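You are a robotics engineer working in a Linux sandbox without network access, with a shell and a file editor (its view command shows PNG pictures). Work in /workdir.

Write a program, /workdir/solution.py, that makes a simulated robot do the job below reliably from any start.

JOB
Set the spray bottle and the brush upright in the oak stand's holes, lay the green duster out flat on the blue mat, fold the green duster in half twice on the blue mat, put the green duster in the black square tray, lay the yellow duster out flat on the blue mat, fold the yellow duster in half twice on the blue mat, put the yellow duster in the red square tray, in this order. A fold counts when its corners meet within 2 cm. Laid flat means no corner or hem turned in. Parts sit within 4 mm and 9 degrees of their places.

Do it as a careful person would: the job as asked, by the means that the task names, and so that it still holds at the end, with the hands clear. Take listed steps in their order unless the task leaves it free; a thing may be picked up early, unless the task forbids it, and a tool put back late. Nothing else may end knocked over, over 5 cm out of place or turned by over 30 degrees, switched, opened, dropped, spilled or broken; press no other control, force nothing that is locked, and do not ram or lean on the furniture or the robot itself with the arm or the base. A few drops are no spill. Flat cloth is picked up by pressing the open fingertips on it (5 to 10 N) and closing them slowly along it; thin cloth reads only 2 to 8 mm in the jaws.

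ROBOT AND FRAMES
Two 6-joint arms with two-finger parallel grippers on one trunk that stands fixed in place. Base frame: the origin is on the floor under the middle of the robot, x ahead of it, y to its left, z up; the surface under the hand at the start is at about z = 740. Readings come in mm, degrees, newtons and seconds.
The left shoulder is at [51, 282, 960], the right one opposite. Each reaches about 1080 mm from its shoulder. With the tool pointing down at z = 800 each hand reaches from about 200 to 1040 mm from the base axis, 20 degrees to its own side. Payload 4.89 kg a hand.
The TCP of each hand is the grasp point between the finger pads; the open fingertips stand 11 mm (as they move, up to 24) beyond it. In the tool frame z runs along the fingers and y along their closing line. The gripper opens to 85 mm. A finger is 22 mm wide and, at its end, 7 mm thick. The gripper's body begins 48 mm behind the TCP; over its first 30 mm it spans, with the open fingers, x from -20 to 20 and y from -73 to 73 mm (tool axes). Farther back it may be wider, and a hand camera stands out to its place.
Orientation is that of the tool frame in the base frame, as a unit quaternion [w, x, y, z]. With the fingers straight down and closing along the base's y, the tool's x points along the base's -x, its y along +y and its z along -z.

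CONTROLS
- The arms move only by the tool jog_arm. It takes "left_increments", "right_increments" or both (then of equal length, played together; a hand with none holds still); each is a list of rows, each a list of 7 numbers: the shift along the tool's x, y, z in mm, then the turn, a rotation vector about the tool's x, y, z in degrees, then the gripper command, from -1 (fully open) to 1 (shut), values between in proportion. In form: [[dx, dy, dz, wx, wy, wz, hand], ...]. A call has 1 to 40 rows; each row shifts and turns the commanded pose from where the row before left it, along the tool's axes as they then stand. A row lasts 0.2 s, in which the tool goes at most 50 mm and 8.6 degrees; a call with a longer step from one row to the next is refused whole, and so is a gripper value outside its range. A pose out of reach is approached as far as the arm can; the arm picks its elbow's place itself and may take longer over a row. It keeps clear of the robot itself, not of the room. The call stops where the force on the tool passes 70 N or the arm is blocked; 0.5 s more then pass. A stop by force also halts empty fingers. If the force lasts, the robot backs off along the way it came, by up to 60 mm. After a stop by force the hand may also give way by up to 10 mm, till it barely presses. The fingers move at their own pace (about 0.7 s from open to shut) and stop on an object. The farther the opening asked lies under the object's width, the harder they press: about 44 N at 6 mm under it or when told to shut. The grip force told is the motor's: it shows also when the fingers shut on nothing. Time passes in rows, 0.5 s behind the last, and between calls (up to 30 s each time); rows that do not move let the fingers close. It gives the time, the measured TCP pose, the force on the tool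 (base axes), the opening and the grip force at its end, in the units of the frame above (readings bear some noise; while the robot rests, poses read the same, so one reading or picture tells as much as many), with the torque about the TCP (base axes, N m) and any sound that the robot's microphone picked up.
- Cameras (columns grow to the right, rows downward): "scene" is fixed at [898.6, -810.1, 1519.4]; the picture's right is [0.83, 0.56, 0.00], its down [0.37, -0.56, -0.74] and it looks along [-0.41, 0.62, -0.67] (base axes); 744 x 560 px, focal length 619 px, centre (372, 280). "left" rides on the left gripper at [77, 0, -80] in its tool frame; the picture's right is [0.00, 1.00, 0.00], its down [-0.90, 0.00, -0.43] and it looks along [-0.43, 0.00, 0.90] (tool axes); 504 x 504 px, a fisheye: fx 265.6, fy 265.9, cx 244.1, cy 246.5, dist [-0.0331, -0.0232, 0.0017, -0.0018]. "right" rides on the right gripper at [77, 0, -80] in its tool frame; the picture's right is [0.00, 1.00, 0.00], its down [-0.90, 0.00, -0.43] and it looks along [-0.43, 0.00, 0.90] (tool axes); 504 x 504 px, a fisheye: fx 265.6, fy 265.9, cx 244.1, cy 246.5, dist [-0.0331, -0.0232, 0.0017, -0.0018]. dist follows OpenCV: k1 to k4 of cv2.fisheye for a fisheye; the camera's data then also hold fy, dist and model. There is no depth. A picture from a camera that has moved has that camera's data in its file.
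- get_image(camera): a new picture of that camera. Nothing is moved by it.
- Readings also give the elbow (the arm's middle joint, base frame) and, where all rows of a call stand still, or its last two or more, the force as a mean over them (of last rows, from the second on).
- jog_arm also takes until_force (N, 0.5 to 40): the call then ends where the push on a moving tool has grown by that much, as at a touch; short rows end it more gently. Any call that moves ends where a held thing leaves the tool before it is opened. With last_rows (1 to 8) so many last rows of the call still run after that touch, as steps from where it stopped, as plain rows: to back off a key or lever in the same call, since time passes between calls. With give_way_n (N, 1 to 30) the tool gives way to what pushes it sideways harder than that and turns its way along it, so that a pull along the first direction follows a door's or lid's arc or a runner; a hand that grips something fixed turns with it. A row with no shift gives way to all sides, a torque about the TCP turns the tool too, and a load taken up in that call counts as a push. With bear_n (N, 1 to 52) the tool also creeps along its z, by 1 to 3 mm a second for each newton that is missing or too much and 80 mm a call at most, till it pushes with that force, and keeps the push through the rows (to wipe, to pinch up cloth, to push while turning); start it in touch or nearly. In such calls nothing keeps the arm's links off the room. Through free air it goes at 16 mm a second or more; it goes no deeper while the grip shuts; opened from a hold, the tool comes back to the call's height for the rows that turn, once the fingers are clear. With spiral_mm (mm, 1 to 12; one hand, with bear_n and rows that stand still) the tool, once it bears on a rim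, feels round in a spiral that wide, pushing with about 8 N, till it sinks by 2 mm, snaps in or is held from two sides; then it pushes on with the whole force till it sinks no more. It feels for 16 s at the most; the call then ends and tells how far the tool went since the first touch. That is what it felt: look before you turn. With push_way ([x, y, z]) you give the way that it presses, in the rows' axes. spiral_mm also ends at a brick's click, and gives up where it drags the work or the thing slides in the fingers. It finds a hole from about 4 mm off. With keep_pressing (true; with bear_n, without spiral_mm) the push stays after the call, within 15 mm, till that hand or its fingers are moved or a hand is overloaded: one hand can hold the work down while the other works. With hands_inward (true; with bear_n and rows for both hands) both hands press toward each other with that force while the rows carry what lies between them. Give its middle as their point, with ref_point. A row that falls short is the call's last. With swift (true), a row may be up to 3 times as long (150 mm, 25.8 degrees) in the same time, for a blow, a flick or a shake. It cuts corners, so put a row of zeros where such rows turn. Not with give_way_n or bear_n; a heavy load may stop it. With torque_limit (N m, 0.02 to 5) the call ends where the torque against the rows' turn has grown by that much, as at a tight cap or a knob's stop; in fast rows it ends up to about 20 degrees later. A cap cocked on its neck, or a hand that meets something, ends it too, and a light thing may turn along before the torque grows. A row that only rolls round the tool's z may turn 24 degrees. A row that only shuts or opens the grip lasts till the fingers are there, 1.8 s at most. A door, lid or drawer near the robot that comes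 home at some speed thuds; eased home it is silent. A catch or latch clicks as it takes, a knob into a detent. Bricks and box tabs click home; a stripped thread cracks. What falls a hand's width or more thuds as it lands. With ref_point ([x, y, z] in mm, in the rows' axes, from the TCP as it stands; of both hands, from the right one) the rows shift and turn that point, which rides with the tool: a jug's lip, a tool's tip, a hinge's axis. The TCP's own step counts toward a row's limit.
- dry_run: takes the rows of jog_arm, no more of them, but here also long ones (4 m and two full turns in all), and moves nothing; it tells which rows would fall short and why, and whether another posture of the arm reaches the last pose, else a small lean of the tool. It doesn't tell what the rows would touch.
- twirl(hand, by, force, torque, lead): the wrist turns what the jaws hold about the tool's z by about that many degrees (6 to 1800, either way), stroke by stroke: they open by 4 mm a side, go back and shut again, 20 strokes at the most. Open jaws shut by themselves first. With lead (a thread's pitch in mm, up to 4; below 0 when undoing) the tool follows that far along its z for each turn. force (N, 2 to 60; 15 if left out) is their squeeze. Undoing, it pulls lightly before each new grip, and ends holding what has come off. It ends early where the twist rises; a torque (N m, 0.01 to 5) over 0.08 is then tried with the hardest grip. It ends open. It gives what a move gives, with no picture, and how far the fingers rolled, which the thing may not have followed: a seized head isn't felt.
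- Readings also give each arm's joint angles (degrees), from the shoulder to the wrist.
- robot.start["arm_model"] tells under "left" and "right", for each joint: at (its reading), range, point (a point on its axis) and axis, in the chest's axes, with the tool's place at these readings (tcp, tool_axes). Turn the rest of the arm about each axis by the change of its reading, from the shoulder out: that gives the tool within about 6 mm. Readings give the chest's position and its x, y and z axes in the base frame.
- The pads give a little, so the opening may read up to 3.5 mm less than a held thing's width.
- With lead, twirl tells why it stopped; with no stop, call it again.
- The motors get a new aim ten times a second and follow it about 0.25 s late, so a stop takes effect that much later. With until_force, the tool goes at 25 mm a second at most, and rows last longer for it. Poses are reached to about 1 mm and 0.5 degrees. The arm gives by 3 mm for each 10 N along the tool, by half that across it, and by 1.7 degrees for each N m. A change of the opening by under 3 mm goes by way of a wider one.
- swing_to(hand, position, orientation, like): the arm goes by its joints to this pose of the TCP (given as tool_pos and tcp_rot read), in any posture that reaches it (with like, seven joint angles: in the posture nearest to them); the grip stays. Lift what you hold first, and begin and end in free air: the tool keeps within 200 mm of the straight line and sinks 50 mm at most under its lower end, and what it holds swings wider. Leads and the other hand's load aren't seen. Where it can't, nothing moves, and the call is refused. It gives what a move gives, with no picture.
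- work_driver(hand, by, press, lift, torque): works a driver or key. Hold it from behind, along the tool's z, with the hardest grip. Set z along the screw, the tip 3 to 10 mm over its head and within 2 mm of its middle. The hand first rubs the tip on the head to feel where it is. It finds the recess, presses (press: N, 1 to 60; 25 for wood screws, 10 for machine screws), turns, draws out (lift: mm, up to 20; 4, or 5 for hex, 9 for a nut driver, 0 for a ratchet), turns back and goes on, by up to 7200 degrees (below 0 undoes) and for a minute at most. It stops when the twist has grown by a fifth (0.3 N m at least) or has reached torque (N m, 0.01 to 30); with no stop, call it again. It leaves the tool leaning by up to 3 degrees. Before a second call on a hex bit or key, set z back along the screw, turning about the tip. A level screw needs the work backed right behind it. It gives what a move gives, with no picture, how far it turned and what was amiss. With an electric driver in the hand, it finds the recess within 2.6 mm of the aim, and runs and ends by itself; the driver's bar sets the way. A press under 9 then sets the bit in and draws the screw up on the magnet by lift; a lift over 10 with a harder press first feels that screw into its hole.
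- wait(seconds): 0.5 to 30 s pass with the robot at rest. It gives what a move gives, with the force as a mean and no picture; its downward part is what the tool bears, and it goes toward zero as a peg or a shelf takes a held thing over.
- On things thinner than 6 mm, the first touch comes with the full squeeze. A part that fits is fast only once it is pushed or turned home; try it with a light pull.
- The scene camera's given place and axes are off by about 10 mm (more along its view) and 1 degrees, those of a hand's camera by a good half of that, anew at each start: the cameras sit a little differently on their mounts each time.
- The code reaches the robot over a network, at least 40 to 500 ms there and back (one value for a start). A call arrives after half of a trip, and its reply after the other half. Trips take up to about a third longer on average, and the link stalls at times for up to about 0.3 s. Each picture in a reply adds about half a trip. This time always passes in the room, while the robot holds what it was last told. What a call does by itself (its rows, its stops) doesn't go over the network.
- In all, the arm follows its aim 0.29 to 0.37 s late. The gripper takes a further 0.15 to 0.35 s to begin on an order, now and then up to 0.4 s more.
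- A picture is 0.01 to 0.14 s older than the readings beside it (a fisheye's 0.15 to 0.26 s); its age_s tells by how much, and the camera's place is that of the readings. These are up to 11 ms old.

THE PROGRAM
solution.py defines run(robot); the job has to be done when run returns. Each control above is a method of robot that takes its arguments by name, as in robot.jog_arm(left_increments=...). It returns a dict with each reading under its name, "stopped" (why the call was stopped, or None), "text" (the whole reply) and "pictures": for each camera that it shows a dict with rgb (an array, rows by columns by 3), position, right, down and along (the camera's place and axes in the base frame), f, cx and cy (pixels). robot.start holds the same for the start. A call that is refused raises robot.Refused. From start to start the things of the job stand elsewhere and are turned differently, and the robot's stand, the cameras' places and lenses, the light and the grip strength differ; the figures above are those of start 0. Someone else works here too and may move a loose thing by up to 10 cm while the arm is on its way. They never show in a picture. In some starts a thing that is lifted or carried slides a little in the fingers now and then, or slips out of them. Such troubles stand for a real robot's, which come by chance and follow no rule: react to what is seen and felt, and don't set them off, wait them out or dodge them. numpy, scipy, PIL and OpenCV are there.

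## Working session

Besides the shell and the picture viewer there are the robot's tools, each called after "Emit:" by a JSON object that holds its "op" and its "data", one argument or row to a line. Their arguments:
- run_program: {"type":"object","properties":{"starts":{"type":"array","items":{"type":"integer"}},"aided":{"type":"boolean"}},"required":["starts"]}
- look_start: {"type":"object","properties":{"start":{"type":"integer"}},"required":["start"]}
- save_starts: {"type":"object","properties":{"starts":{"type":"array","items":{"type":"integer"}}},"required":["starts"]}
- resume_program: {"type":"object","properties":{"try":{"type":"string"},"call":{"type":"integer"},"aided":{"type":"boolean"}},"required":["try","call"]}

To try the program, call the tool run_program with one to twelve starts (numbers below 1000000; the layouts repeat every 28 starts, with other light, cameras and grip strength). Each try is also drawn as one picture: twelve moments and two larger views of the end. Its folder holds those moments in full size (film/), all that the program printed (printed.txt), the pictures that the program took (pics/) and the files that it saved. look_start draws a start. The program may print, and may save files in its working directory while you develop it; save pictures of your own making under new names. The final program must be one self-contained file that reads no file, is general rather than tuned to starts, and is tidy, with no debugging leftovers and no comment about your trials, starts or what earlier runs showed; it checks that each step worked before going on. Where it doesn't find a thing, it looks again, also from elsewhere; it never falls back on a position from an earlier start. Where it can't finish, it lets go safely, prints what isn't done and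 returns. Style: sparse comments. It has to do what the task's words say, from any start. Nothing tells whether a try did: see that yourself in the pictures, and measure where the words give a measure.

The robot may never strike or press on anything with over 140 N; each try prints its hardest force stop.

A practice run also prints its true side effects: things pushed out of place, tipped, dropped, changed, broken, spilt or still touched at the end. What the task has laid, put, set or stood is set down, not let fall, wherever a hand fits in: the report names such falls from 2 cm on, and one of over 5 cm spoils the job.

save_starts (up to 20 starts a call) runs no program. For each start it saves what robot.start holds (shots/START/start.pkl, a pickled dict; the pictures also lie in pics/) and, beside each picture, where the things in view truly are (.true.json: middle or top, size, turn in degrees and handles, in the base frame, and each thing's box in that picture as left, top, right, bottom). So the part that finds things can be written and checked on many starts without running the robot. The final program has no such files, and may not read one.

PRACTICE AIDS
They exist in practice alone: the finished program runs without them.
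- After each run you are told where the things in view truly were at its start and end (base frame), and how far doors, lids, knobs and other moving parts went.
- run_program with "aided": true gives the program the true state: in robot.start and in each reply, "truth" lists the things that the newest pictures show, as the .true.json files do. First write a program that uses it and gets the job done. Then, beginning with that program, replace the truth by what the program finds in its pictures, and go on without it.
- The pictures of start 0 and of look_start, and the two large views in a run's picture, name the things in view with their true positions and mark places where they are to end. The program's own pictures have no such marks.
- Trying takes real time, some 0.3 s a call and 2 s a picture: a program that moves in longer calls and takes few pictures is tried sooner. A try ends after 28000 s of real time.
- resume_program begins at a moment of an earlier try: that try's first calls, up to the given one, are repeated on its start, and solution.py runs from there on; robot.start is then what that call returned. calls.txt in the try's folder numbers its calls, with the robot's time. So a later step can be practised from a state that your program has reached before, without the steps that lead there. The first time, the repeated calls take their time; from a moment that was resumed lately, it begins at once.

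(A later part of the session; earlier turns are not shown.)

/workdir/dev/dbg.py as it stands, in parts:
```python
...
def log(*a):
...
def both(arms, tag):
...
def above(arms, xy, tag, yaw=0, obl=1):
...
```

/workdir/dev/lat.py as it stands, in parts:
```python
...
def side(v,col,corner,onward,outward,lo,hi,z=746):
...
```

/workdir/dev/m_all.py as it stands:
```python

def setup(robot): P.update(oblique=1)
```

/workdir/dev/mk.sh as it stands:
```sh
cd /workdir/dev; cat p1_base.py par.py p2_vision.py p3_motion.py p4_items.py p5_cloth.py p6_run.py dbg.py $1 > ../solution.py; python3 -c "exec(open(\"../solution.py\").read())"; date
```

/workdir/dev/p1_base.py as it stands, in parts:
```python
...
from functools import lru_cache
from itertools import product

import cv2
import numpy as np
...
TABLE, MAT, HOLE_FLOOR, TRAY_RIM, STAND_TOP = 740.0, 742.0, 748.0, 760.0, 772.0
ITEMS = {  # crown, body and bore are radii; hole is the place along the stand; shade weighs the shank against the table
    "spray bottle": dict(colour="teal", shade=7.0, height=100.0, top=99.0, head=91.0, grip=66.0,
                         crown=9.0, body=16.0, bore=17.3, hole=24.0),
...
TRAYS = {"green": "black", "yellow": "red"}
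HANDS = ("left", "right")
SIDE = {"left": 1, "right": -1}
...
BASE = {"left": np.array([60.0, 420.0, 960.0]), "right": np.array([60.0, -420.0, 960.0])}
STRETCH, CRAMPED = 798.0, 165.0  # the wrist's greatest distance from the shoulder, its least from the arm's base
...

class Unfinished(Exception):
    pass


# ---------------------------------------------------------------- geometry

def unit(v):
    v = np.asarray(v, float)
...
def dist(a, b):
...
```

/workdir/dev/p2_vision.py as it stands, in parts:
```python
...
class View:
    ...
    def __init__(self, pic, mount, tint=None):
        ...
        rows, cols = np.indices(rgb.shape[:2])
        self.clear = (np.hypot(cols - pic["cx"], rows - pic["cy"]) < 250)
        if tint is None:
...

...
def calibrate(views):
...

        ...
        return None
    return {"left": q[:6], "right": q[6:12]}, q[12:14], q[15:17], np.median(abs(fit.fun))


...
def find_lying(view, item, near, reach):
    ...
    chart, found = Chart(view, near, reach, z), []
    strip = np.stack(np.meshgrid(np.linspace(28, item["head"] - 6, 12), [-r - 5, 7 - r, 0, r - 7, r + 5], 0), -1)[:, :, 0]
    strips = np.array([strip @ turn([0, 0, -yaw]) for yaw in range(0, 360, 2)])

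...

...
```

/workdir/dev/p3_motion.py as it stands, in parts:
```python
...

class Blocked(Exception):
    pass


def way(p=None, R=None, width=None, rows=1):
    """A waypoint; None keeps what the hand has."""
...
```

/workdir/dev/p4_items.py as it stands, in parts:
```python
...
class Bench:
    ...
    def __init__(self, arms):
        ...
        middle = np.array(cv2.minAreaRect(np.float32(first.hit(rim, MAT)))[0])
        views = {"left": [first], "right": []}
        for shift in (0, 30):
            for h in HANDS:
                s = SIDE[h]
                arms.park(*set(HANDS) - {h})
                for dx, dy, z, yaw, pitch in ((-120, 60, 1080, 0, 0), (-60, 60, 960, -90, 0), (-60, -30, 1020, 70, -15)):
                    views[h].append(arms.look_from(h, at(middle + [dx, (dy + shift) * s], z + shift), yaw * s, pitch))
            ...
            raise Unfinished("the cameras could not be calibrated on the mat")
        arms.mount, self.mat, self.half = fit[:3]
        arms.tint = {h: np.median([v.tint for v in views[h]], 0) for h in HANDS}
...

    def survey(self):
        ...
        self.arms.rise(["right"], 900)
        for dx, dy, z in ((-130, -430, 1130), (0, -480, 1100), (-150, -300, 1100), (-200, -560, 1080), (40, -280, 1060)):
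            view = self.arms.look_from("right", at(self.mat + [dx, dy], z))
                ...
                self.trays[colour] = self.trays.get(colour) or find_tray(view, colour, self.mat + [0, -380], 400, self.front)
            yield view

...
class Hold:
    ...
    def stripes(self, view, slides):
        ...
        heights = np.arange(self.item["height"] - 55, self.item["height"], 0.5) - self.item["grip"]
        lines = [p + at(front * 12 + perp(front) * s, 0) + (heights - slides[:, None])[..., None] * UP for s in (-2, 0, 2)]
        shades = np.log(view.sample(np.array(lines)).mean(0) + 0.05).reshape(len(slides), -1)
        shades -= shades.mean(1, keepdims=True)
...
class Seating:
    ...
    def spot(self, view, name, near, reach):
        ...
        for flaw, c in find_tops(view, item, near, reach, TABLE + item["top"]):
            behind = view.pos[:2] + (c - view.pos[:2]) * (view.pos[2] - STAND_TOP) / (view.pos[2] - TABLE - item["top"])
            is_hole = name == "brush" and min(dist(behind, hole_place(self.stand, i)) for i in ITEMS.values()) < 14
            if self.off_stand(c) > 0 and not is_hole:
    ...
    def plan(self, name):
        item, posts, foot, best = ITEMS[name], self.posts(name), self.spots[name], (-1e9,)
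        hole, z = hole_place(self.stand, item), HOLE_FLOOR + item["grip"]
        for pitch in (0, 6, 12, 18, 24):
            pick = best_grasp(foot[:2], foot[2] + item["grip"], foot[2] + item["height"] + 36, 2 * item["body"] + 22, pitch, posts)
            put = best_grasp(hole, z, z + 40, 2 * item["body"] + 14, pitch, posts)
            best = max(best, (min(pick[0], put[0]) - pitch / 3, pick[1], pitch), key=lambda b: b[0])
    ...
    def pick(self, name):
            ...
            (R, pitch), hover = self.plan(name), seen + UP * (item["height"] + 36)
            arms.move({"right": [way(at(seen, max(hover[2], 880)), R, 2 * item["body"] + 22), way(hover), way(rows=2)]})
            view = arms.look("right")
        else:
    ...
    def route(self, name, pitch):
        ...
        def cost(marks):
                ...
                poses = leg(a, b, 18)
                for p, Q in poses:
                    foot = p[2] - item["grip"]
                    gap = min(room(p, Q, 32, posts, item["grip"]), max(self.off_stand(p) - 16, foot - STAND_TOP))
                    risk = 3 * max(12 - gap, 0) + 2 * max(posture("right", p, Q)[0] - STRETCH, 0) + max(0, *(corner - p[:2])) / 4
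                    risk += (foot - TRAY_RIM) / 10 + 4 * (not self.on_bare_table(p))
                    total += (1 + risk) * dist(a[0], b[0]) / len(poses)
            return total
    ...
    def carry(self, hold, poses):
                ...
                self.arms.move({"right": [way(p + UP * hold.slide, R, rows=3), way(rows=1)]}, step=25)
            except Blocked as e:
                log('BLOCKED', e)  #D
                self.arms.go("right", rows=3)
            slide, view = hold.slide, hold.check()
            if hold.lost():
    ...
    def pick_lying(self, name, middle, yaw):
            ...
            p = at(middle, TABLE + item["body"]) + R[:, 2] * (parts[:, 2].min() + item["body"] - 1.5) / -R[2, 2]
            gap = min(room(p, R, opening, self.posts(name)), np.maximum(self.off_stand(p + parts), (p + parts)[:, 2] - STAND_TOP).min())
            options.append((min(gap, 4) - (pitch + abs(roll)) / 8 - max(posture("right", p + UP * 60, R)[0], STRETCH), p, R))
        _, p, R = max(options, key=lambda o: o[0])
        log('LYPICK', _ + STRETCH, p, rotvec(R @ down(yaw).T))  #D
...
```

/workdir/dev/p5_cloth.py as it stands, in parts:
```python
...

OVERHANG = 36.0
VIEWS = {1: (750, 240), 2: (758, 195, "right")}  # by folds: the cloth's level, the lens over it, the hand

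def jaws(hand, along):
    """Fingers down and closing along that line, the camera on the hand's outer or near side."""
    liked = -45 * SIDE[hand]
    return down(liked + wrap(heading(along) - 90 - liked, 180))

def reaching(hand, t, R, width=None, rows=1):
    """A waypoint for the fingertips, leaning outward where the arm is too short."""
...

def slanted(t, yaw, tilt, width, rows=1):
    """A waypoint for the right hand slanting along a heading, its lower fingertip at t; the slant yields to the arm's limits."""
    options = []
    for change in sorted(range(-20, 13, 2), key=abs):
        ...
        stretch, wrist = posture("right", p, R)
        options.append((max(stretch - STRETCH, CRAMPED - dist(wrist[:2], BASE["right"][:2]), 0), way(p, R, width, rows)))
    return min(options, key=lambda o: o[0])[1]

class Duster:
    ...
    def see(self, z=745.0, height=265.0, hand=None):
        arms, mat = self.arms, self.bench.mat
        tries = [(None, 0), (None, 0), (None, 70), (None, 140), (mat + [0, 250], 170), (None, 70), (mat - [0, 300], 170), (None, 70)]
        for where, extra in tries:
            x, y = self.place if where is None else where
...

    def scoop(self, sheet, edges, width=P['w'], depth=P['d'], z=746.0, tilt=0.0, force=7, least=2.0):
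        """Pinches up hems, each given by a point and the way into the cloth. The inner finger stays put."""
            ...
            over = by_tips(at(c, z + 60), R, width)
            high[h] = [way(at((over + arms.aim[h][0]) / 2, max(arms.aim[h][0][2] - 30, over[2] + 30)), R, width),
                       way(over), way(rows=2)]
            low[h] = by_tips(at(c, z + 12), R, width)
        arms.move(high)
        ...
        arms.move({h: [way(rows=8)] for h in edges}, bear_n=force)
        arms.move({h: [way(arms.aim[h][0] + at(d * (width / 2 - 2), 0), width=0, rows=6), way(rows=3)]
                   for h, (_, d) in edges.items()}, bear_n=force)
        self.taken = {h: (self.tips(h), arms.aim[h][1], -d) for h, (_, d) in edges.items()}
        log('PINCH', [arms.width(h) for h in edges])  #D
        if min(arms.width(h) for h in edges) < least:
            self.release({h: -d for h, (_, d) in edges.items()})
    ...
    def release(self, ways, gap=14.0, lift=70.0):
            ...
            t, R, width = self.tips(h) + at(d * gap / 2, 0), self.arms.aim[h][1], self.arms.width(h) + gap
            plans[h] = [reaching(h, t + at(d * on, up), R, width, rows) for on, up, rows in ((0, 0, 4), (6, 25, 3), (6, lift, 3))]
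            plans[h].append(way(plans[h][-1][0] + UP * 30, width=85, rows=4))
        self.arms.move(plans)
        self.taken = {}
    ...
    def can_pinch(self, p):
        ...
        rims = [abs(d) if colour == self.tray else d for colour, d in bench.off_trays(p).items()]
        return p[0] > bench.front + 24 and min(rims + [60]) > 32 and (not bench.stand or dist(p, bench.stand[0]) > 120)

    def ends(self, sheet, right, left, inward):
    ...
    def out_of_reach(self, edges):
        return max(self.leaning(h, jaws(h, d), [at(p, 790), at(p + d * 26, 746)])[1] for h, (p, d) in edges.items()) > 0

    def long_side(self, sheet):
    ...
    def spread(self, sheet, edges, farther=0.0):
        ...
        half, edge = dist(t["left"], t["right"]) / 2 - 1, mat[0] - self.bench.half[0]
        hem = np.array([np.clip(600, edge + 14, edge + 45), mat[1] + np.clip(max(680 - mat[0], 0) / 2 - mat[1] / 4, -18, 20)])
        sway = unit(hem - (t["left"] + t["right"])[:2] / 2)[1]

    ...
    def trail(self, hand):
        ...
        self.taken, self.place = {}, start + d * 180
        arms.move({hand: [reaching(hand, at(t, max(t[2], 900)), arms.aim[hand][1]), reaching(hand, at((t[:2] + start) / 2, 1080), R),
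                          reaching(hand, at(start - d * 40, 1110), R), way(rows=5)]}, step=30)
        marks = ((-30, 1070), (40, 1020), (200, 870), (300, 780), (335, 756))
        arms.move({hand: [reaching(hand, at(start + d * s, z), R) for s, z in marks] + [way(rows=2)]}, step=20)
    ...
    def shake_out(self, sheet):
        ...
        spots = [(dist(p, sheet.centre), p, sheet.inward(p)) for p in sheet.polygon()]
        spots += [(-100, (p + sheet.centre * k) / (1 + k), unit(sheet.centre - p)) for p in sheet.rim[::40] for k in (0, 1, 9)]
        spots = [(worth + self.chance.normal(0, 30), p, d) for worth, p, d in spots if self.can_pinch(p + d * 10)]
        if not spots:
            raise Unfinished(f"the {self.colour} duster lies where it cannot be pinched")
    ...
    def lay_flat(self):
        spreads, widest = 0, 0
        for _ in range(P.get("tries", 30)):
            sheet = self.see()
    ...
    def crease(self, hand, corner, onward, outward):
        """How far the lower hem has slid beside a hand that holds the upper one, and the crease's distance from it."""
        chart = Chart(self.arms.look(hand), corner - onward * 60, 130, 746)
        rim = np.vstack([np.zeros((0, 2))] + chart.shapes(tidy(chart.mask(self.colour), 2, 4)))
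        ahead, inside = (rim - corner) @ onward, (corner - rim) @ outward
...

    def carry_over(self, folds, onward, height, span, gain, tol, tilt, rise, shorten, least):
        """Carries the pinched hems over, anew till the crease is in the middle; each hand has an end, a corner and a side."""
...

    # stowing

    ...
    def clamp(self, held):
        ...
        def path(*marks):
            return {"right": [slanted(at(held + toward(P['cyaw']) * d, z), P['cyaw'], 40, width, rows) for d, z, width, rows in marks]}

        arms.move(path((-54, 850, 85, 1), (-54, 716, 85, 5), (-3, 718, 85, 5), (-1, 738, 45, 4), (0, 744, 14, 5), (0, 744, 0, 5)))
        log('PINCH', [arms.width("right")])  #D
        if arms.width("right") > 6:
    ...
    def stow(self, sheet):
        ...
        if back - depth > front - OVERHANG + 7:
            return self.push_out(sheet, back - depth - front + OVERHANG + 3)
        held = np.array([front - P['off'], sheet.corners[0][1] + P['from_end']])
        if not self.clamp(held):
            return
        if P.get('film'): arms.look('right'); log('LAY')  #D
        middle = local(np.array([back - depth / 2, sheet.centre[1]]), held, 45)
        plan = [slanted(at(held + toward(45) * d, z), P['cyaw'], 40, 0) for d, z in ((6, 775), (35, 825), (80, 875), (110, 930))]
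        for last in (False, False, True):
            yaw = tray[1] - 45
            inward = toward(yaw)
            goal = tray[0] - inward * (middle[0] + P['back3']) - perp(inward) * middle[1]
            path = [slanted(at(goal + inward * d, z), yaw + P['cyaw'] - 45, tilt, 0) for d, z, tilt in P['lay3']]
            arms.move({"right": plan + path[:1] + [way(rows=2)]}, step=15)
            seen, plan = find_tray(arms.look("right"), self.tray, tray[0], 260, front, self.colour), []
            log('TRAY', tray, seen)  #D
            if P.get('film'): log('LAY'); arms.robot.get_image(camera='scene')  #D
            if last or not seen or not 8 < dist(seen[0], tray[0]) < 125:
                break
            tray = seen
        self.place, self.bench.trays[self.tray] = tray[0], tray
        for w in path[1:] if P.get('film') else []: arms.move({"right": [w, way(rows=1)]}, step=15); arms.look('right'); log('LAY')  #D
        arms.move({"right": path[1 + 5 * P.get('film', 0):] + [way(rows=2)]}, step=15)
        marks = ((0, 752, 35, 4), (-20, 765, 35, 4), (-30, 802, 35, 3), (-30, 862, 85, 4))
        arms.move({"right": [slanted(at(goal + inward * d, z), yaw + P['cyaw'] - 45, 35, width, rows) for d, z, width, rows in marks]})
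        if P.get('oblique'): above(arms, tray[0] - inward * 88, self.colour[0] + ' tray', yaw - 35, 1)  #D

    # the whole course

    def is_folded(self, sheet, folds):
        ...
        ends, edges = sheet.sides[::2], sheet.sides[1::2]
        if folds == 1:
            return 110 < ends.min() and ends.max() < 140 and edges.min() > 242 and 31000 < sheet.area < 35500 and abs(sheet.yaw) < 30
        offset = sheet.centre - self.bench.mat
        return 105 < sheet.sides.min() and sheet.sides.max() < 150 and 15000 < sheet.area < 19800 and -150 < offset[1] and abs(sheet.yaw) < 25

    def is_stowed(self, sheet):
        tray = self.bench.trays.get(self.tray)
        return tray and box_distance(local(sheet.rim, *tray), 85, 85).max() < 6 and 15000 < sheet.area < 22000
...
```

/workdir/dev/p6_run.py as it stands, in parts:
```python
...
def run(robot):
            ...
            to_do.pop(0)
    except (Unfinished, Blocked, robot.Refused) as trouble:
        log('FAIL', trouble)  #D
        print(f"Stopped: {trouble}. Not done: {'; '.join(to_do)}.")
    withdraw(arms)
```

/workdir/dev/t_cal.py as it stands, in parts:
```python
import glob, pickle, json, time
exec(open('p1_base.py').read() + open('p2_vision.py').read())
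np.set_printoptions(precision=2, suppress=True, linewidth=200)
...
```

View /workdir/v/m.png

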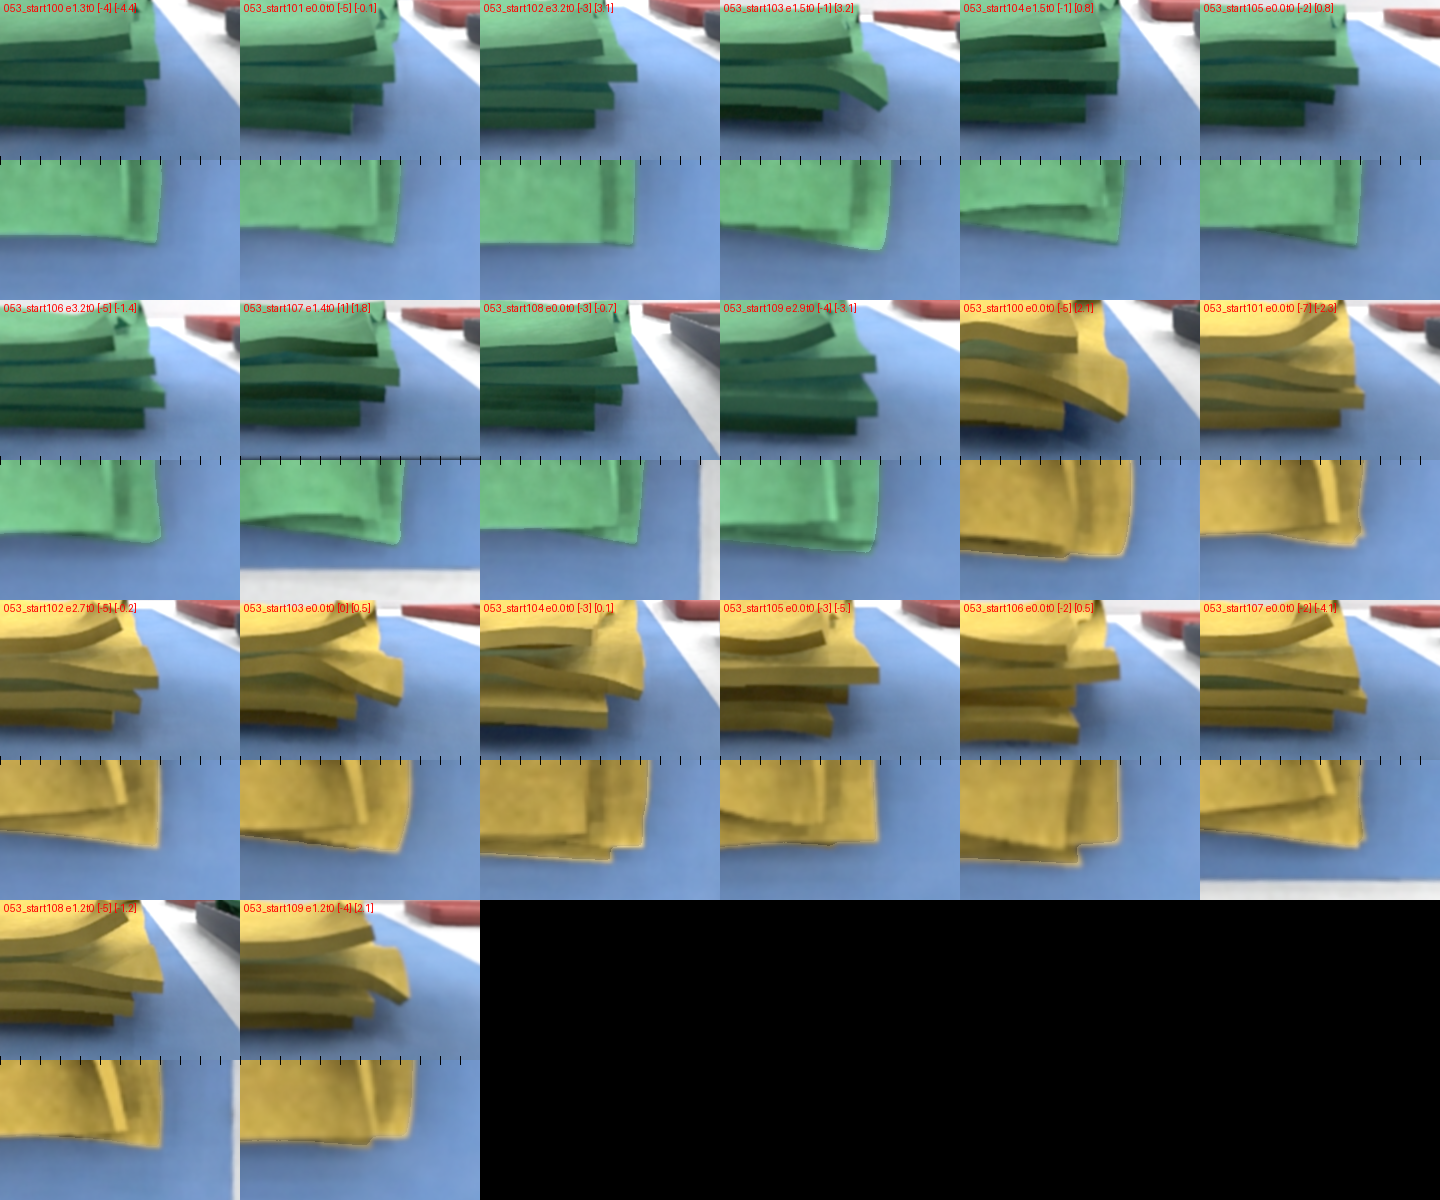

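```bash
cd /workdir/dev; mkdir -p bak1; cp p[1-6]_*.py par.py dbg.py bak1/; python3 - <<'E'
import re
def sub(f, pairs):
    s=open(f).read()
    for a,b in pairs:
        assert s.count(a)==1,(f,a,s.count(a))
        s=s.replace(a,b)
    open(f,'w').write(s)
def between(f,a,b):
    s=open(f).read(); i=s.index(a); return s[i:s.index(b,i)]

sub('p1_base.py',[
('''ITEMS = {  # crown, body and bore are radii; hole is the place along the stand; shade weighs the shank against the table
''','''# Crown, body and bore are radii; hole is the place along the stand; shade weighs the shank against the table.
ITEMS = {
'''),
('''class Unfinished(Exception):
    pass
''','''class Unfinished(Exception):
    """A step of the job cannot be done."""


class Blocked(Exception):
    """A free move was stopped or fell short."""
''')])
sub('p2_vision.py',[
('q[12:14], q[15:17], np.median(abs(fit.fun))','q[12:14], q[15:17]'),
('self.clear = (np.hypot(cols - pic["cx"], rows - pic["cy"]) < 250)','self.clear = np.hypot(cols - pic["cx"], rows - pic["cy"]) < 250'),
('''    strip = np.stack(np.meshgrid(np.linspace(28, item["head"] - 6, 12), [-r - 5, 7 - r, 0, r - 7, r + 5], 0), -1)[:, :, 0]
''','''    along, across = np.linspace(28, item["head"] - 6, 12), [-r - 5, 7 - r, 0, r - 7, r + 5]
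    strip = np.stack(np.meshgrid(along, across, 0), -1)[:, :, 0]
''')])
sub('p3_motion.py',[
('''class Blocked(Exception):
    pass


''','')])
sub('p4_items.py',[
('= fit[:3]','= fit'),
('''        views = {"left": [first], "right": []}
''','''        views = {"left": [first], "right": []}
        poses = ((-120, 60, 1080, 0, 0), (-60, 60, 960, -90, 0), (-60, -30, 1020, 70, -15))
'''),
('''in ((-120, 60, 1080, 0, 0), (-60, 60, 960, -90, 0), (-60, -30, 1020, 70, -15)):''','in poses:'),
(between('p4_items.py','        for dx, dy, z in ((-130, -430','            yield view'),
'''        middle = self.mat + [0, -380]
        for dx, dy, z in ((-130, -50, 1130), (0, -100, 1100), (-150, 80, 1100), (-200, -180, 1080), (40, 100, 1060)):
            view = self.arms.look_from("right", at(middle + [dx, dy], z))
            for colour in TRAYS.values():
                self.trays[colour] = self.trays.get(colour) or find_tray(view, colour, middle, 400, self.front)
'''),
('''        lines = [p + at(front * 12 + perp(front) * s, 0) + (heights - slides[:, None])[..., None] * UP for s in (-2, 0, 2)]
''','''        line = p + at(front * 12, 0) + (heights - slides[:, None])[..., None] * UP
        lines = [line + at(perp(front) * s, 0) for s in (-2, 0, 2)]
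'''),
('''            behind = view.pos[:2] + (c - view.pos[:2]) * (view.pos[2] - STAND_TOP) / (view.pos[2] - TABLE - item["top"])
''','''            behind = view.hit((at(c, TABLE + item["top"]) - view.pos) @ view.axes, STAND_TOP)
'''),
(between('p4_items.py','        hole, z = hole_place(self.stand, item), HOLE','            put = best_grasp'),
'''        hole, z, hover = hole_place(self.stand, item), HOLE_FLOOR + item["grip"], foot[2] + item["height"] + 36
        for pitch in (0, 6, 12, 18, 24):
            pick = best_grasp(foot[:2], foot[2] + item["grip"], hover, 2 * item["body"] + 22, pitch, posts)
'''),
('''            arms.move({"right": [way(at(seen, max(hover[2], 880)), R, 2 * item["body"] + 22), way(hover), way(rows=2)]})
''','''            over = way(at(seen, max(hover[2], 880)), R, 2 * item["body"] + 22)
            arms.move({"right": [over, way(hover), way(rows=2)]})
'''),
('''                    risk = 3 * max(12 - gap, 0) + 2 * max(posture("right", p, Q)[0] - STRETCH, 0) + max(0, *(corner - p[:2])) / 4
                    risk += (foot - TRAY_RIM) / 10 + 4 * (not self.on_bare_table(p))
''','''                    risk = 3 * max(12 - gap, 0) + 2 * max(posture("right", p, Q)[0] - STRETCH, 0)
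                    risk += max(0, *(corner - p[:2])) / 4 + (foot - TRAY_RIM) / 10 + 4 * (not self.on_bare_table(p))
'''),
('''            except Blocked as e:
                log('BLOCKED', e)  #D
                self.arms.go("right", rows=3)''','''            except Blocked:
                log('BLOCKED', sys.exc_info()[1])  #D
                self.arms.go("right", rows=3)'''),
('''            except Blocked as e:
                log('BLOCKED', e)  #D
                withdraw''','''            except Blocked:
                log('BLOCKED', sys.exc_info()[1])  #D
                withdraw'''),
(between('p4_items.py','            gap = min(room(p, R, opening','        _, p, R = max(options'),
'''            off_stand = np.maximum(self.off_stand(p + parts), (p + parts)[:, 2] - STAND_TOP).min()
            gap = min(room(p, R, opening, self.posts(name)), off_stand, 4)
            stretch = max(posture("right", p + UP * 60, R)[0], STRETCH)
            options.append((gap - (pitch + abs(roll)) / 8 - stretch, p, R))
'''),
])
f='p5_cloth.py'
sub(f,[
(between(f,'OVERHANG = 36.0','\n\ndef jaws'),
'''OVERHANG = 36.0  # of the packet over the table's edge, where it is gripped
VIEWS = {1: (750, 240), 2: (758, 195, "right")}  # by folds: the cloth's level, the lens over it, the hand
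STAGGER = {"green": 6.5, "yellow": 10.0}  # the first fold's shift to the right; the second fold's bend takes it up
FIRST_FOLD = SimpleNamespace(height=102.5, span=130.5, tolerance=2, gain=1.0, shorten=1.5, least=-5, tilt=30, rise=7)
SECOND_FOLD = SimpleNamespace(height=94.5, span=144.0, tolerance=3, gain=0.4, shorten=1.2, least=0, tilt=48, rise=0)
'''),
(between(f,'def reaching','\n\ndef slanted'),
'''def reaching(hand, t, R, width=None, rows=1, limit=STRETCH):
    """A waypoint for the fingertips, leaning outward where the arm is too short."""
    for a in range(0, 46, 2):
        Q = lean(R, unit(t[:2] - BASE[hand][:2]), a)
        if posture(hand, by_tips(t, Q), Q)[0] < limit:
            break
    return way(by_tips(t, Q), Q, width, rows)
'''),
('''slanting along a heading, its lower fingertip at t; the slant yields to the arm's limits."""''','''slanting along a heading as the arm allows, its lower fingertip at t."""'''),
('''        options.append((max(stretch - STRETCH, CRAMPED - dist(wrist[:2], BASE["right"][:2]), 0), way(p, R, width, rows)))
''','''        strain = max(stretch - STRETCH, CRAMPED - dist(wrist[:2], BASE["right"][:2]), 0)
        options.append((strain, way(p, R, width, rows)))
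'''),
('''(None, 140), (mat + [0, 250], 170), (None, 70)''','''(None, 140),
                 (mat + [0, 250], 170), (None, 70)'''),
("width=P['w'], depth=P['d'],","width=36, depth=26,"),
('''            high[h] = [way(at((over + arms.aim[h][0]) / 2, max(arms.aim[h][0][2] - 30, over[2] + 30)), R, width),
                       way(over), way(rows=2)]
''','''            halfway = at((over + arms.aim[h][0]) / 2, max(arms.aim[h][0][2] - 30, over[2] + 30))
            high[h] = [way(halfway, R, width), way(over), way(rows=2)]
'''),
('''        arms.move({h: [way(arms.aim[h][0] + at(d * (width / 2 - 2), 0), width=0, rows=6), way(rows=3)]
                   for h, (_, d) in edges.items()}, bear_n=force)
''','''        jammed = arms.move({h: [way(arms.aim[h][0] + at(d * (width / 2 - 2), 0), width=0, rows=6), way(rows=3)]
                            for h, (_, d) in edges.items()}, bear_n=force)
'''),
('if min(arms.width(h) for h in edges) < least:','if jammed or min(arms.width(h) for h in edges) < least:'),
('''            plans[h] = [reaching(h, t + at(d * on, up), R, width, rows) for on, up, rows in ((0, 0, 4), (6, 25, 3), (6, lift, 3))]
''','''            plans[h] = [reaching(h, t + at(d * on, up), R, width, rows)
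                        for on, up, rows in ((0, 0, 4), (6, 25, 3), (6, lift, 3))]
'''),
('''        return p[0] > bench.front + 24 and min(rims + [60]) > 32 and (not bench.stand or dist(p, bench.stand[0]) > 120)
''','''        by_stand = bench.stand and dist(p, bench.stand[0]) < 120
        return p[0] > bench.front + 24 and min(rims + [60]) > 32 and not by_stand
'''),
('''        return max(self.leaning(h, jaws(h, d), [at(p, 790), at(p + d * 26, 746)])[1] for h, (p, d) in edges.items()) > 0
''','''        return any(self.leaning(h, jaws(h, d), [at(p, 790), at(p + d * 26, 746)])[1] for h, (p, d) in edges.items())
'''),
('''        hem = np.array([np.clip(600, edge + 14, edge + 45), mat[1] + np.clip(max(680 - mat[0], 0) / 2 - mat[1] / 4, -18, 20)])
''','''        aside = np.clip(max(680 - mat[0], 0) / 2 - mat[1] / 4, -18, 20)
        hem = np.array([np.clip(600, edge + 14, edge + 45), mat[1] + aside])
'''),
('''        arms.move({hand: [reaching(hand, at(t, max(t[2], 900)), arms.aim[hand][1]), reaching(hand, at((t[:2] + start) / 2, 1080), R),
''','''        arms.move({hand: [reaching(hand, at(t, max(t[2], 900)), arms.aim[hand][1]),
                          reaching(hand, at((t[:2] + start) / 2, 1080), R),
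'''),
('P.get("tries", 30)','30'),
('''            except Blocked as e:
                log('BLOCKED', e)  #D
                self.recover()
        raise''','''            except Blocked:
                log('BLOCKED', sys.exc_info()[1])  #D
                self.recover()
        raise'''),
('''            except Blocked as e:
                log('BLOCKED', e)  #D
''','''            except Blocked:
                log('BLOCKED', sys.exc_info()[1])  #D
'''),
('''"""How far the lower hem has slid beside a hand that holds the upper one, and the crease's distance from it."""''',
 '''"""How far the lower hem has slid beside the hand, and the crease's distance from that hem."""'''),
('tidy(chart.mask(self.colour), 2, 4)','tidy(chart.mask(self.colour), 2, 2)'),
(between(f,'    def carry_over','    # stowing'),
'''    def carry_over(self, goals, onward, fold):
        """Carries the hems over, anew till the crease is in the middle. A goal is an end, a corner and its side."""
        arms = self.arms

        def arc(h, angles):
            start, R, _ = self.taken[h]
            start, spin = start + at(onward * slid[h], 0), rotvec(R.T @ jaws(h, onward))
            on = slid[h] - fold.shorten * extra - SIDE[h] * twist
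            end = goals[h][0] + at(onward * on - perp(onward) * twist, 0)
            return [reaching(h, start + (end - start) * (1 - np.cos(a)) / 2 + UP * (fold.height - extra) * np.sin(a),
                             R @ turn(spin * min(1, a / 2)), limit=STRETCH + 4) for a in np.radians(angles)]

        slid, extra, twist, first = dict.fromkeys(goals, 0.0), 0.0, 0.0, 12
        for attempt in range(5):
            arms.move({h: arc(h, np.arange(first, 181, 12)) + [way(rows=2)] for h in goals})
            slides, lengths = zip(*[self.crease(h, corner, onward, side) for h, (_, corner, side) in goals.items()])
            miss, slant, ease = fold.span - np.mean(lengths), lengths[-1] - lengths[0], attempt * 0.7
            log('CREASE', f'e{extra:.1f}t{twist:.0f}', np.round(slides).astype(int), np.round(fold.span - np.array(lengths), 1))  #D
            lost = not (abs(miss) < 13 and abs(slant) < 18)
            miss = max(miss, fold.least - extra)
            if not lost and abs(miss) < fold.tolerance + ease and abs(slant - 2) < 7 + ease:
                return self.lay_down(goals, onward, fold)
            if lost or attempt == 4:
                break
            arms.move({h: arc(h, np.arange(168, 59, -12)) for h in goals})
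            slid, extra, first = dict(zip(goals, slides)), extra + miss * fold.gain / (1 + attempt / 2), 60
            twist += 0.6 * (slant - np.clip(slant, -3, 7))
        arms.move({h: arc(h, np.arange(168, 0, -12)) + arc(h, [4]) for h in goals})
        return self.release({h: -onward for h in goals})

    def lay_down(self, hands, onward, fold, gap=30.0):
        """Tips the held hems over toward the lower ones, and draws the fingers off them."""
        plans = {}
        for h in hands:
            end, width = self.tips(h) + UP * fold.rise, self.arms.width(h) + gap
            for a in np.arange(fold.tilt, -1, -2.0):
                R = lean(jaws(h, onward), -onward, a)
                if posture(h, by_tips(end, R), R)[0] < STRETCH + 4:
                    break
            t = end + at(onward * gap / 2, gap * np.sin(np.radians(a)) / 2 + 3)
            plans[h] = [reaching(h, end, R, None, 4, STRETCH + 4)]
            plans[h] += [reaching(h, t + at(onward * on, up), R, width, rows, STRETCH + 4)
                         for on, up, rows in ((0, 0, 5), (15, 25, 3), (15, 70, 2))]
            plans[h].append(way(width=70, rows=3))
        self.arms.move(plans)
        if len(hands) == 2: both(self.arms, 'out2')  #D
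        self.taken = {}

    def fold_first(self, sheet):
        """Both hands bring the far hem onto the near one."""
        c = sheet.corners
        far, near = unit(c[2] - c[1]), unit(c[3] - c[0])
        edges = {"left": sheet.hem(c[2] - far * 19, perp(far)), "right": sheet.hem(c[1] + far * 19, perp(far))}
        if not self.scoop(sheet, edges, width=30, depth=19.5):
            return
        half = dist(self.tips("left"), self.tips("right")) / 2
        middle = (c[0] + c[3]) / 2 - near * (STAGGER[self.colour] + min(0, 1 - sheet.shear))
        short = {h: 19 + SIDE[h] * 3 + (self.tips(h)[:2] - c[1]) @ perp(far) for h in HANDS}
        goals = {h: (at(middle + near * SIDE[h] * half - perp(near) * short[h], MAT + 20), corner, near * SIDE[h])
                 for h, corner in zip(HANDS, (c[3], c[0]))}
        self.carry_over(goals, perp(near), FIRST_FOLD)
        self.place = (c[0] + c[3]) / 2 - perp(near) * 62

    def fold_second(self, sheet):
        """The left hand brings both layers of the left end onto the right end."""
        c = sheet.corners
        along = unit(c[1] - c[2])
        edges = {"left": sheet.hem(c[3] + perp(along) * 50, along)}
        if not self.scoop(sheet, edges, width=39, depth=28, z=750, tilt=10, force=9, least=4):
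            return
        t = self.tips("left")[:2]
        end = t + along * (2 * (sheet.centre - t) @ along - 6.5) - perp(along) * 2
        self.carry_over({"left": (at(end, MAT + 28), c[0], -perp(along))}, along, SECOND_FOLD)
        self.place = sheet.centre + along * 62

'''),
(between(f,'''            return {"right": [slanted(at(held + toward(P''',"        log('PINCH', [arms.width(\"right\")])"),
'''            return {"right": [slanted(at(held + toward(45) * d, z), 45, 40, *grip) for d, z, *grip in marks]}

        arms.move(path((-54, 850, 85, 1), (-54, 716, 85, 5), (-3, 718, 85, 5),
                       (-1, 738, 45, 4), (0, 744, 14, 5), (0, 744, 0, 5)))
'''),
(between(f,'''            return self.push_out(''',"        if P.get('oblique'): above(arms, tray[0]"),
'''            self.push_out(sheet, back - depth - front + OVERHANG + 3)
            return
        held = np.array([front - 13, sheet.corners[0][1] + 29])
        if not self.clamp(held):
            return
        middle = local(np.array([back - depth / 2, sheet.centre[1]]), held, 45)
        lift = ((6, 775), (35, 825), (80, 875), (110, 930))
        plan = [slanted(at(held + toward(45) * d, z), 45, 40, 0) for d, z in lift]

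        def in_tray(d, z, tilt, width=0, rows=1):
            inward = toward(tray[1] - 45)
            t = tray[0] + inward * (d + 11 - middle[0]) - perp(inward) * middle[1]
            return slanted(at(t, z), tray[1] - 45, tilt, width, rows)

        for last in (False, False, True):
            arms.move({"right": plan + [in_tray(122, 925, 40), way(rows=2)]}, step=15)
            seen, plan = find_tray(arms.look("right"), self.tray, tray[0], 260, front, self.colour), []
            log('TRAY', tray, seen)  #D
            if last or not seen or not 8 < dist(seen[0], tray[0]) < 125:
                break
            tray = seen
        self.place, self.bench.trays[self.tray] = tray[0], tray
        lay = ((119, 880, 40), (85, 842, 40), (52, 805, 40), (24, 774, 38), (0, 752, 35))
        leave = ((0, 752, 35, 35, 4), (-20, 765, 35, 35, 4), (-30, 802, 35, 35, 3), (-30, 862, 35, 85, 4))
        arms.move({"right": [in_tray(*mark) for mark in lay] + [way(rows=2)]}, step=15)
        arms.move({"right": [in_tray(*mark) for mark in leave]})
'''),
(between(f,'''        if folds == 1:
            return 110''','    def is_stowed'),
'''        if folds == 1:
            halved = 110 < ends.min() and ends.max() < 140 and edges.min() > 242 and 31000 < sheet.area < 35500
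            return halved and abs(sheet.yaw) < 30
        quartered = 105 < sheet.sides.min() and sheet.sides.max() < 150 and 15000 < sheet.area < 19800
        return quartered and abs(sheet.yaw) < 25 and sheet.centre[1] > self.bench.mat[1] - 150

'''),
])
sub('p1_base.py',[('from itertools import product\n','from itertools import product\nfrom types import SimpleNamespace\n')])
sub('p6_run.py',[('    except (Unfinished, Blocked, robot.Refused) as trouble:\n','    except Exception as trouble:\n'),
("        log('FAIL', trouble)  #D\n","        import traceback; log('FAIL', traceback.format_exc())  #D\n")])
open('par.py','w').write('P = {}\n')
E
cat > fin.sh <<'E'
cd /workdir/dev; python3 - <<'X'
import re
parts=[open(f).read().strip('\n') for f in 'p1_base.py p2_vision.py p3_motion.py p4_items.py p5_cloth.py p6_run.py'.split()]
parts=['\n'.join(l for l in p.split('\n') if not l.rstrip().endswith('#D')).strip('\n') for p in parts]
s='\n\n\n'.join(parts)+'\n'
assert not re.search(r"\bP[\[.]|(?<![.\w])log\(|open\(",s)
open('final.py','w').write(s); exec(s,{})
print(len(s.split('\n')),'lines; long:',[(i+1,len(l)) for i,l in enumerate(s.split('\n')) if len(l)>120])
X
E
sh fin.sh; python3 -m pyflakes final.py 2>&1 | head; python3 - <<'E'
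import ast,builtins,symtable
s=open('/workdir/dev/final.py').read(); g={}; exec(s,g)
def walk(t):
    for sym in t.get_symbols():
        if sym.is_global() and sym.is_referenced() and sym.get_name() not in g and not hasattr(builtins,sym.get_name()): print('undefined',t.get_name(),sym.get_name())
        if t.get_type()=='function' and sym.is_local() and not sym.is_referenced() and sym.get_name() not in('_','self','.0') and not any(sym.get_name() in c.get_identifiers() for c in t.get_children()): print('unused',t.get_name(),sym.get_name())
    for c in t.get_children(): walk(c)
walk(symtable.symtable(s,'f','exec'))
import re
for n in set(re.findall(r'def (\w+)',s))|set(re.findall(r'\b[A-Z_]{3,}\b',s))|set(re.findall(r'self\.(\w+)',s)):
    if len(re.findall(r'\b'+n+r'\b',s))<2: print('once',n)
E
```

```text
1445 lines; long: [(1170, 127)]
python3.13: No module named pyflakes
unused gripper_parts w
unused gripper_parts end
unused calibrate views
unused find_lying strip
unused move first
unused rise z
unused off_trays p
unused stripes line
unused leg R
unused leg Q
unused posts name
unused route R
unused leaning R
unused leaning tips
unused release t
unused release R
unused release width
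unused spread R
unused spread sway
unused spread over_mat
unused genexpr i
unused carry_over arc
unused carry_over first
unused arc spin
unused arc end
unused lay_down width
unused lay_down t
unused fold_first half
unused fold_first middle
unused fold_first short
once TM_CCORR
once MORPH_ELLIPSE
once MORPH_OPEN
once RETR_EXTERNAL
once MORPH_CLOSE
once RETR_LIST
```

```bash
cd /workdir/dev; sed -n 1170p final.py; python3 - <<'E'
s=open('p5_cloth.py').read()
a='''        spots += [(-100, (p + sheet.centre * k) / (1 + k), unit(sheet.centre - p)) for p in sheet.rim[::40] for k in (0, 1, 9)]
'''
assert a in s
s=s.replace(a,'''        spots += [(-100, (p + sheet.centre * k) / (1 + k), unit(sheet.centre - p))
                  for p in sheet.rim[::40] for k in (0, 1, 9)]
''')
open('p5_cloth.py','w').write(s)
E
sed -i "s/above(arms, tray\[0\] - inward \* 88, self.colour\[0\] + ' tray', yaw - 35, 1)/above(arms, tray[0] - toward(tray[1] - 45) * 88, self.colour[0] + ' tray', tray[1] - 80, 1)/" p5_cloth.py; grep -n "above(arms" p5_cloth.py; sh fin.sh; sh mk.sh m_all.py
```

```text
        spots += [(-100, (p + sheet.centre * k) / (1 + k), unit(sheet.centre - p)) for p in sheet.rim[::40] for k in (0, 1, 9)]
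447:        if P.get('oblique'): above(arms, tray[0] - toward(tray[1] - 45) * 88, self.colour[0] + ' tray', tray[1] - 80, 1)  #D
1446 lines; long: []
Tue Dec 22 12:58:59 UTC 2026
```

Emit:
{"op": "run_program", "data": {
  "starts": [110,111]
}}

```text
start 110: the program ran to its end; ended at 614 s after 344 calls; force stops 0; side effects: none; picture: runs/054_start110/film.png
truly, at the start (base frame, mm): oak stand middle [693.0, -479.0, 756.0], turned 150.0 degrees; spray bottle middle [560.0, -475.0, 790.0], turned 148.0 degrees; dusting brush middle [489.0, -440.0, 780.0], turned -84.0 degrees; green duster middle [581.0, 341.0, 751.0]; blue mat top [685.0, -5.0, 742.0], turned -90.0 degrees; duster tray black top [551.0, -283.0, 744.0], turned -91.0 degrees; yellow duster middle [833.0, 329.0, 753.0]; duster tray red top [805.0, -279.0, 744.0], turned -91.0 degrees; square tray middle [551.0, -283.0, 750.0], turned -91.0 degrees; square tray middle [805.0, -279.0, 750.0], turned -91.0 degrees
truly, at the end (base frame, mm): oak stand middle [693.0, -479.0, 756.0], turned 150.0 degrees; spray bottle middle [715.0, -492.0, 798.0], turned 148.0 degrees; dusting brush middle [668.0, -465.0, 788.0], turned -105.0 degrees; green duster middle [552.0, -276.0, 756.0]; blue mat top [685.0, -5.0, 742.0], turned -90.0 degrees; duster tray black top [551.0, -283.0, 744.0], turned -91.0 degrees; yellow duster middle [808.0, -279.0, 757.0]; duster tray red top [805.0, -279.0, 744.0], turned -91.0 degrees; square tray middle [551.0, -283.0, 750.0], turned -91.0 degrees

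start 111: the program ran to its end; ended at 587 s after 324 calls; force stops 0; side effects: none; picture: runs/054_start111/film.png
truly, at the start (base frame, mm): oak stand middle [846.0, -409.0, 756.0], turned -70.0 degrees; spray bottle middle [648.0, -394.0, 790.0], turned 148.0 degrees; dusting brush middle [974.0, -321.0, 780.0], turned 155.0 degrees; green duster middle [672.0, 471.0, 751.0]; blue mat top [785.0, 95.0, 742.0], turned -90.0 degrees; duster tray black top [671.0, -189.0, 744.0], turned -87.0 degrees; yellow duster middle [928.0, 435.0, 753.0]; duster tray red top [890.0, -180.0, 744.0], turned -88.0 degrees
truly, at the end (base frame, mm): oak stand middle [846.0, -409.0, 756.0], turned -70.0 degrees; spray bottle middle [838.0, -387.0, 798.0], turned 148.0 degrees; dusting brush middle [857.0, -435.0, 788.0], turned 78.0 degrees; green duster middle [671.0, -187.0, 759.0]; blue mat top [785.0, 95.0, 742.0], turned -90.0 degrees; duster tray black top [671.0, -189.0, 744.0], turned -87.0 degrees; yellow duster middle [889.0, -177.0, 757.0]; duster tray red top [890.0, -180.0, 744.0], turned -88.0 degrees
```

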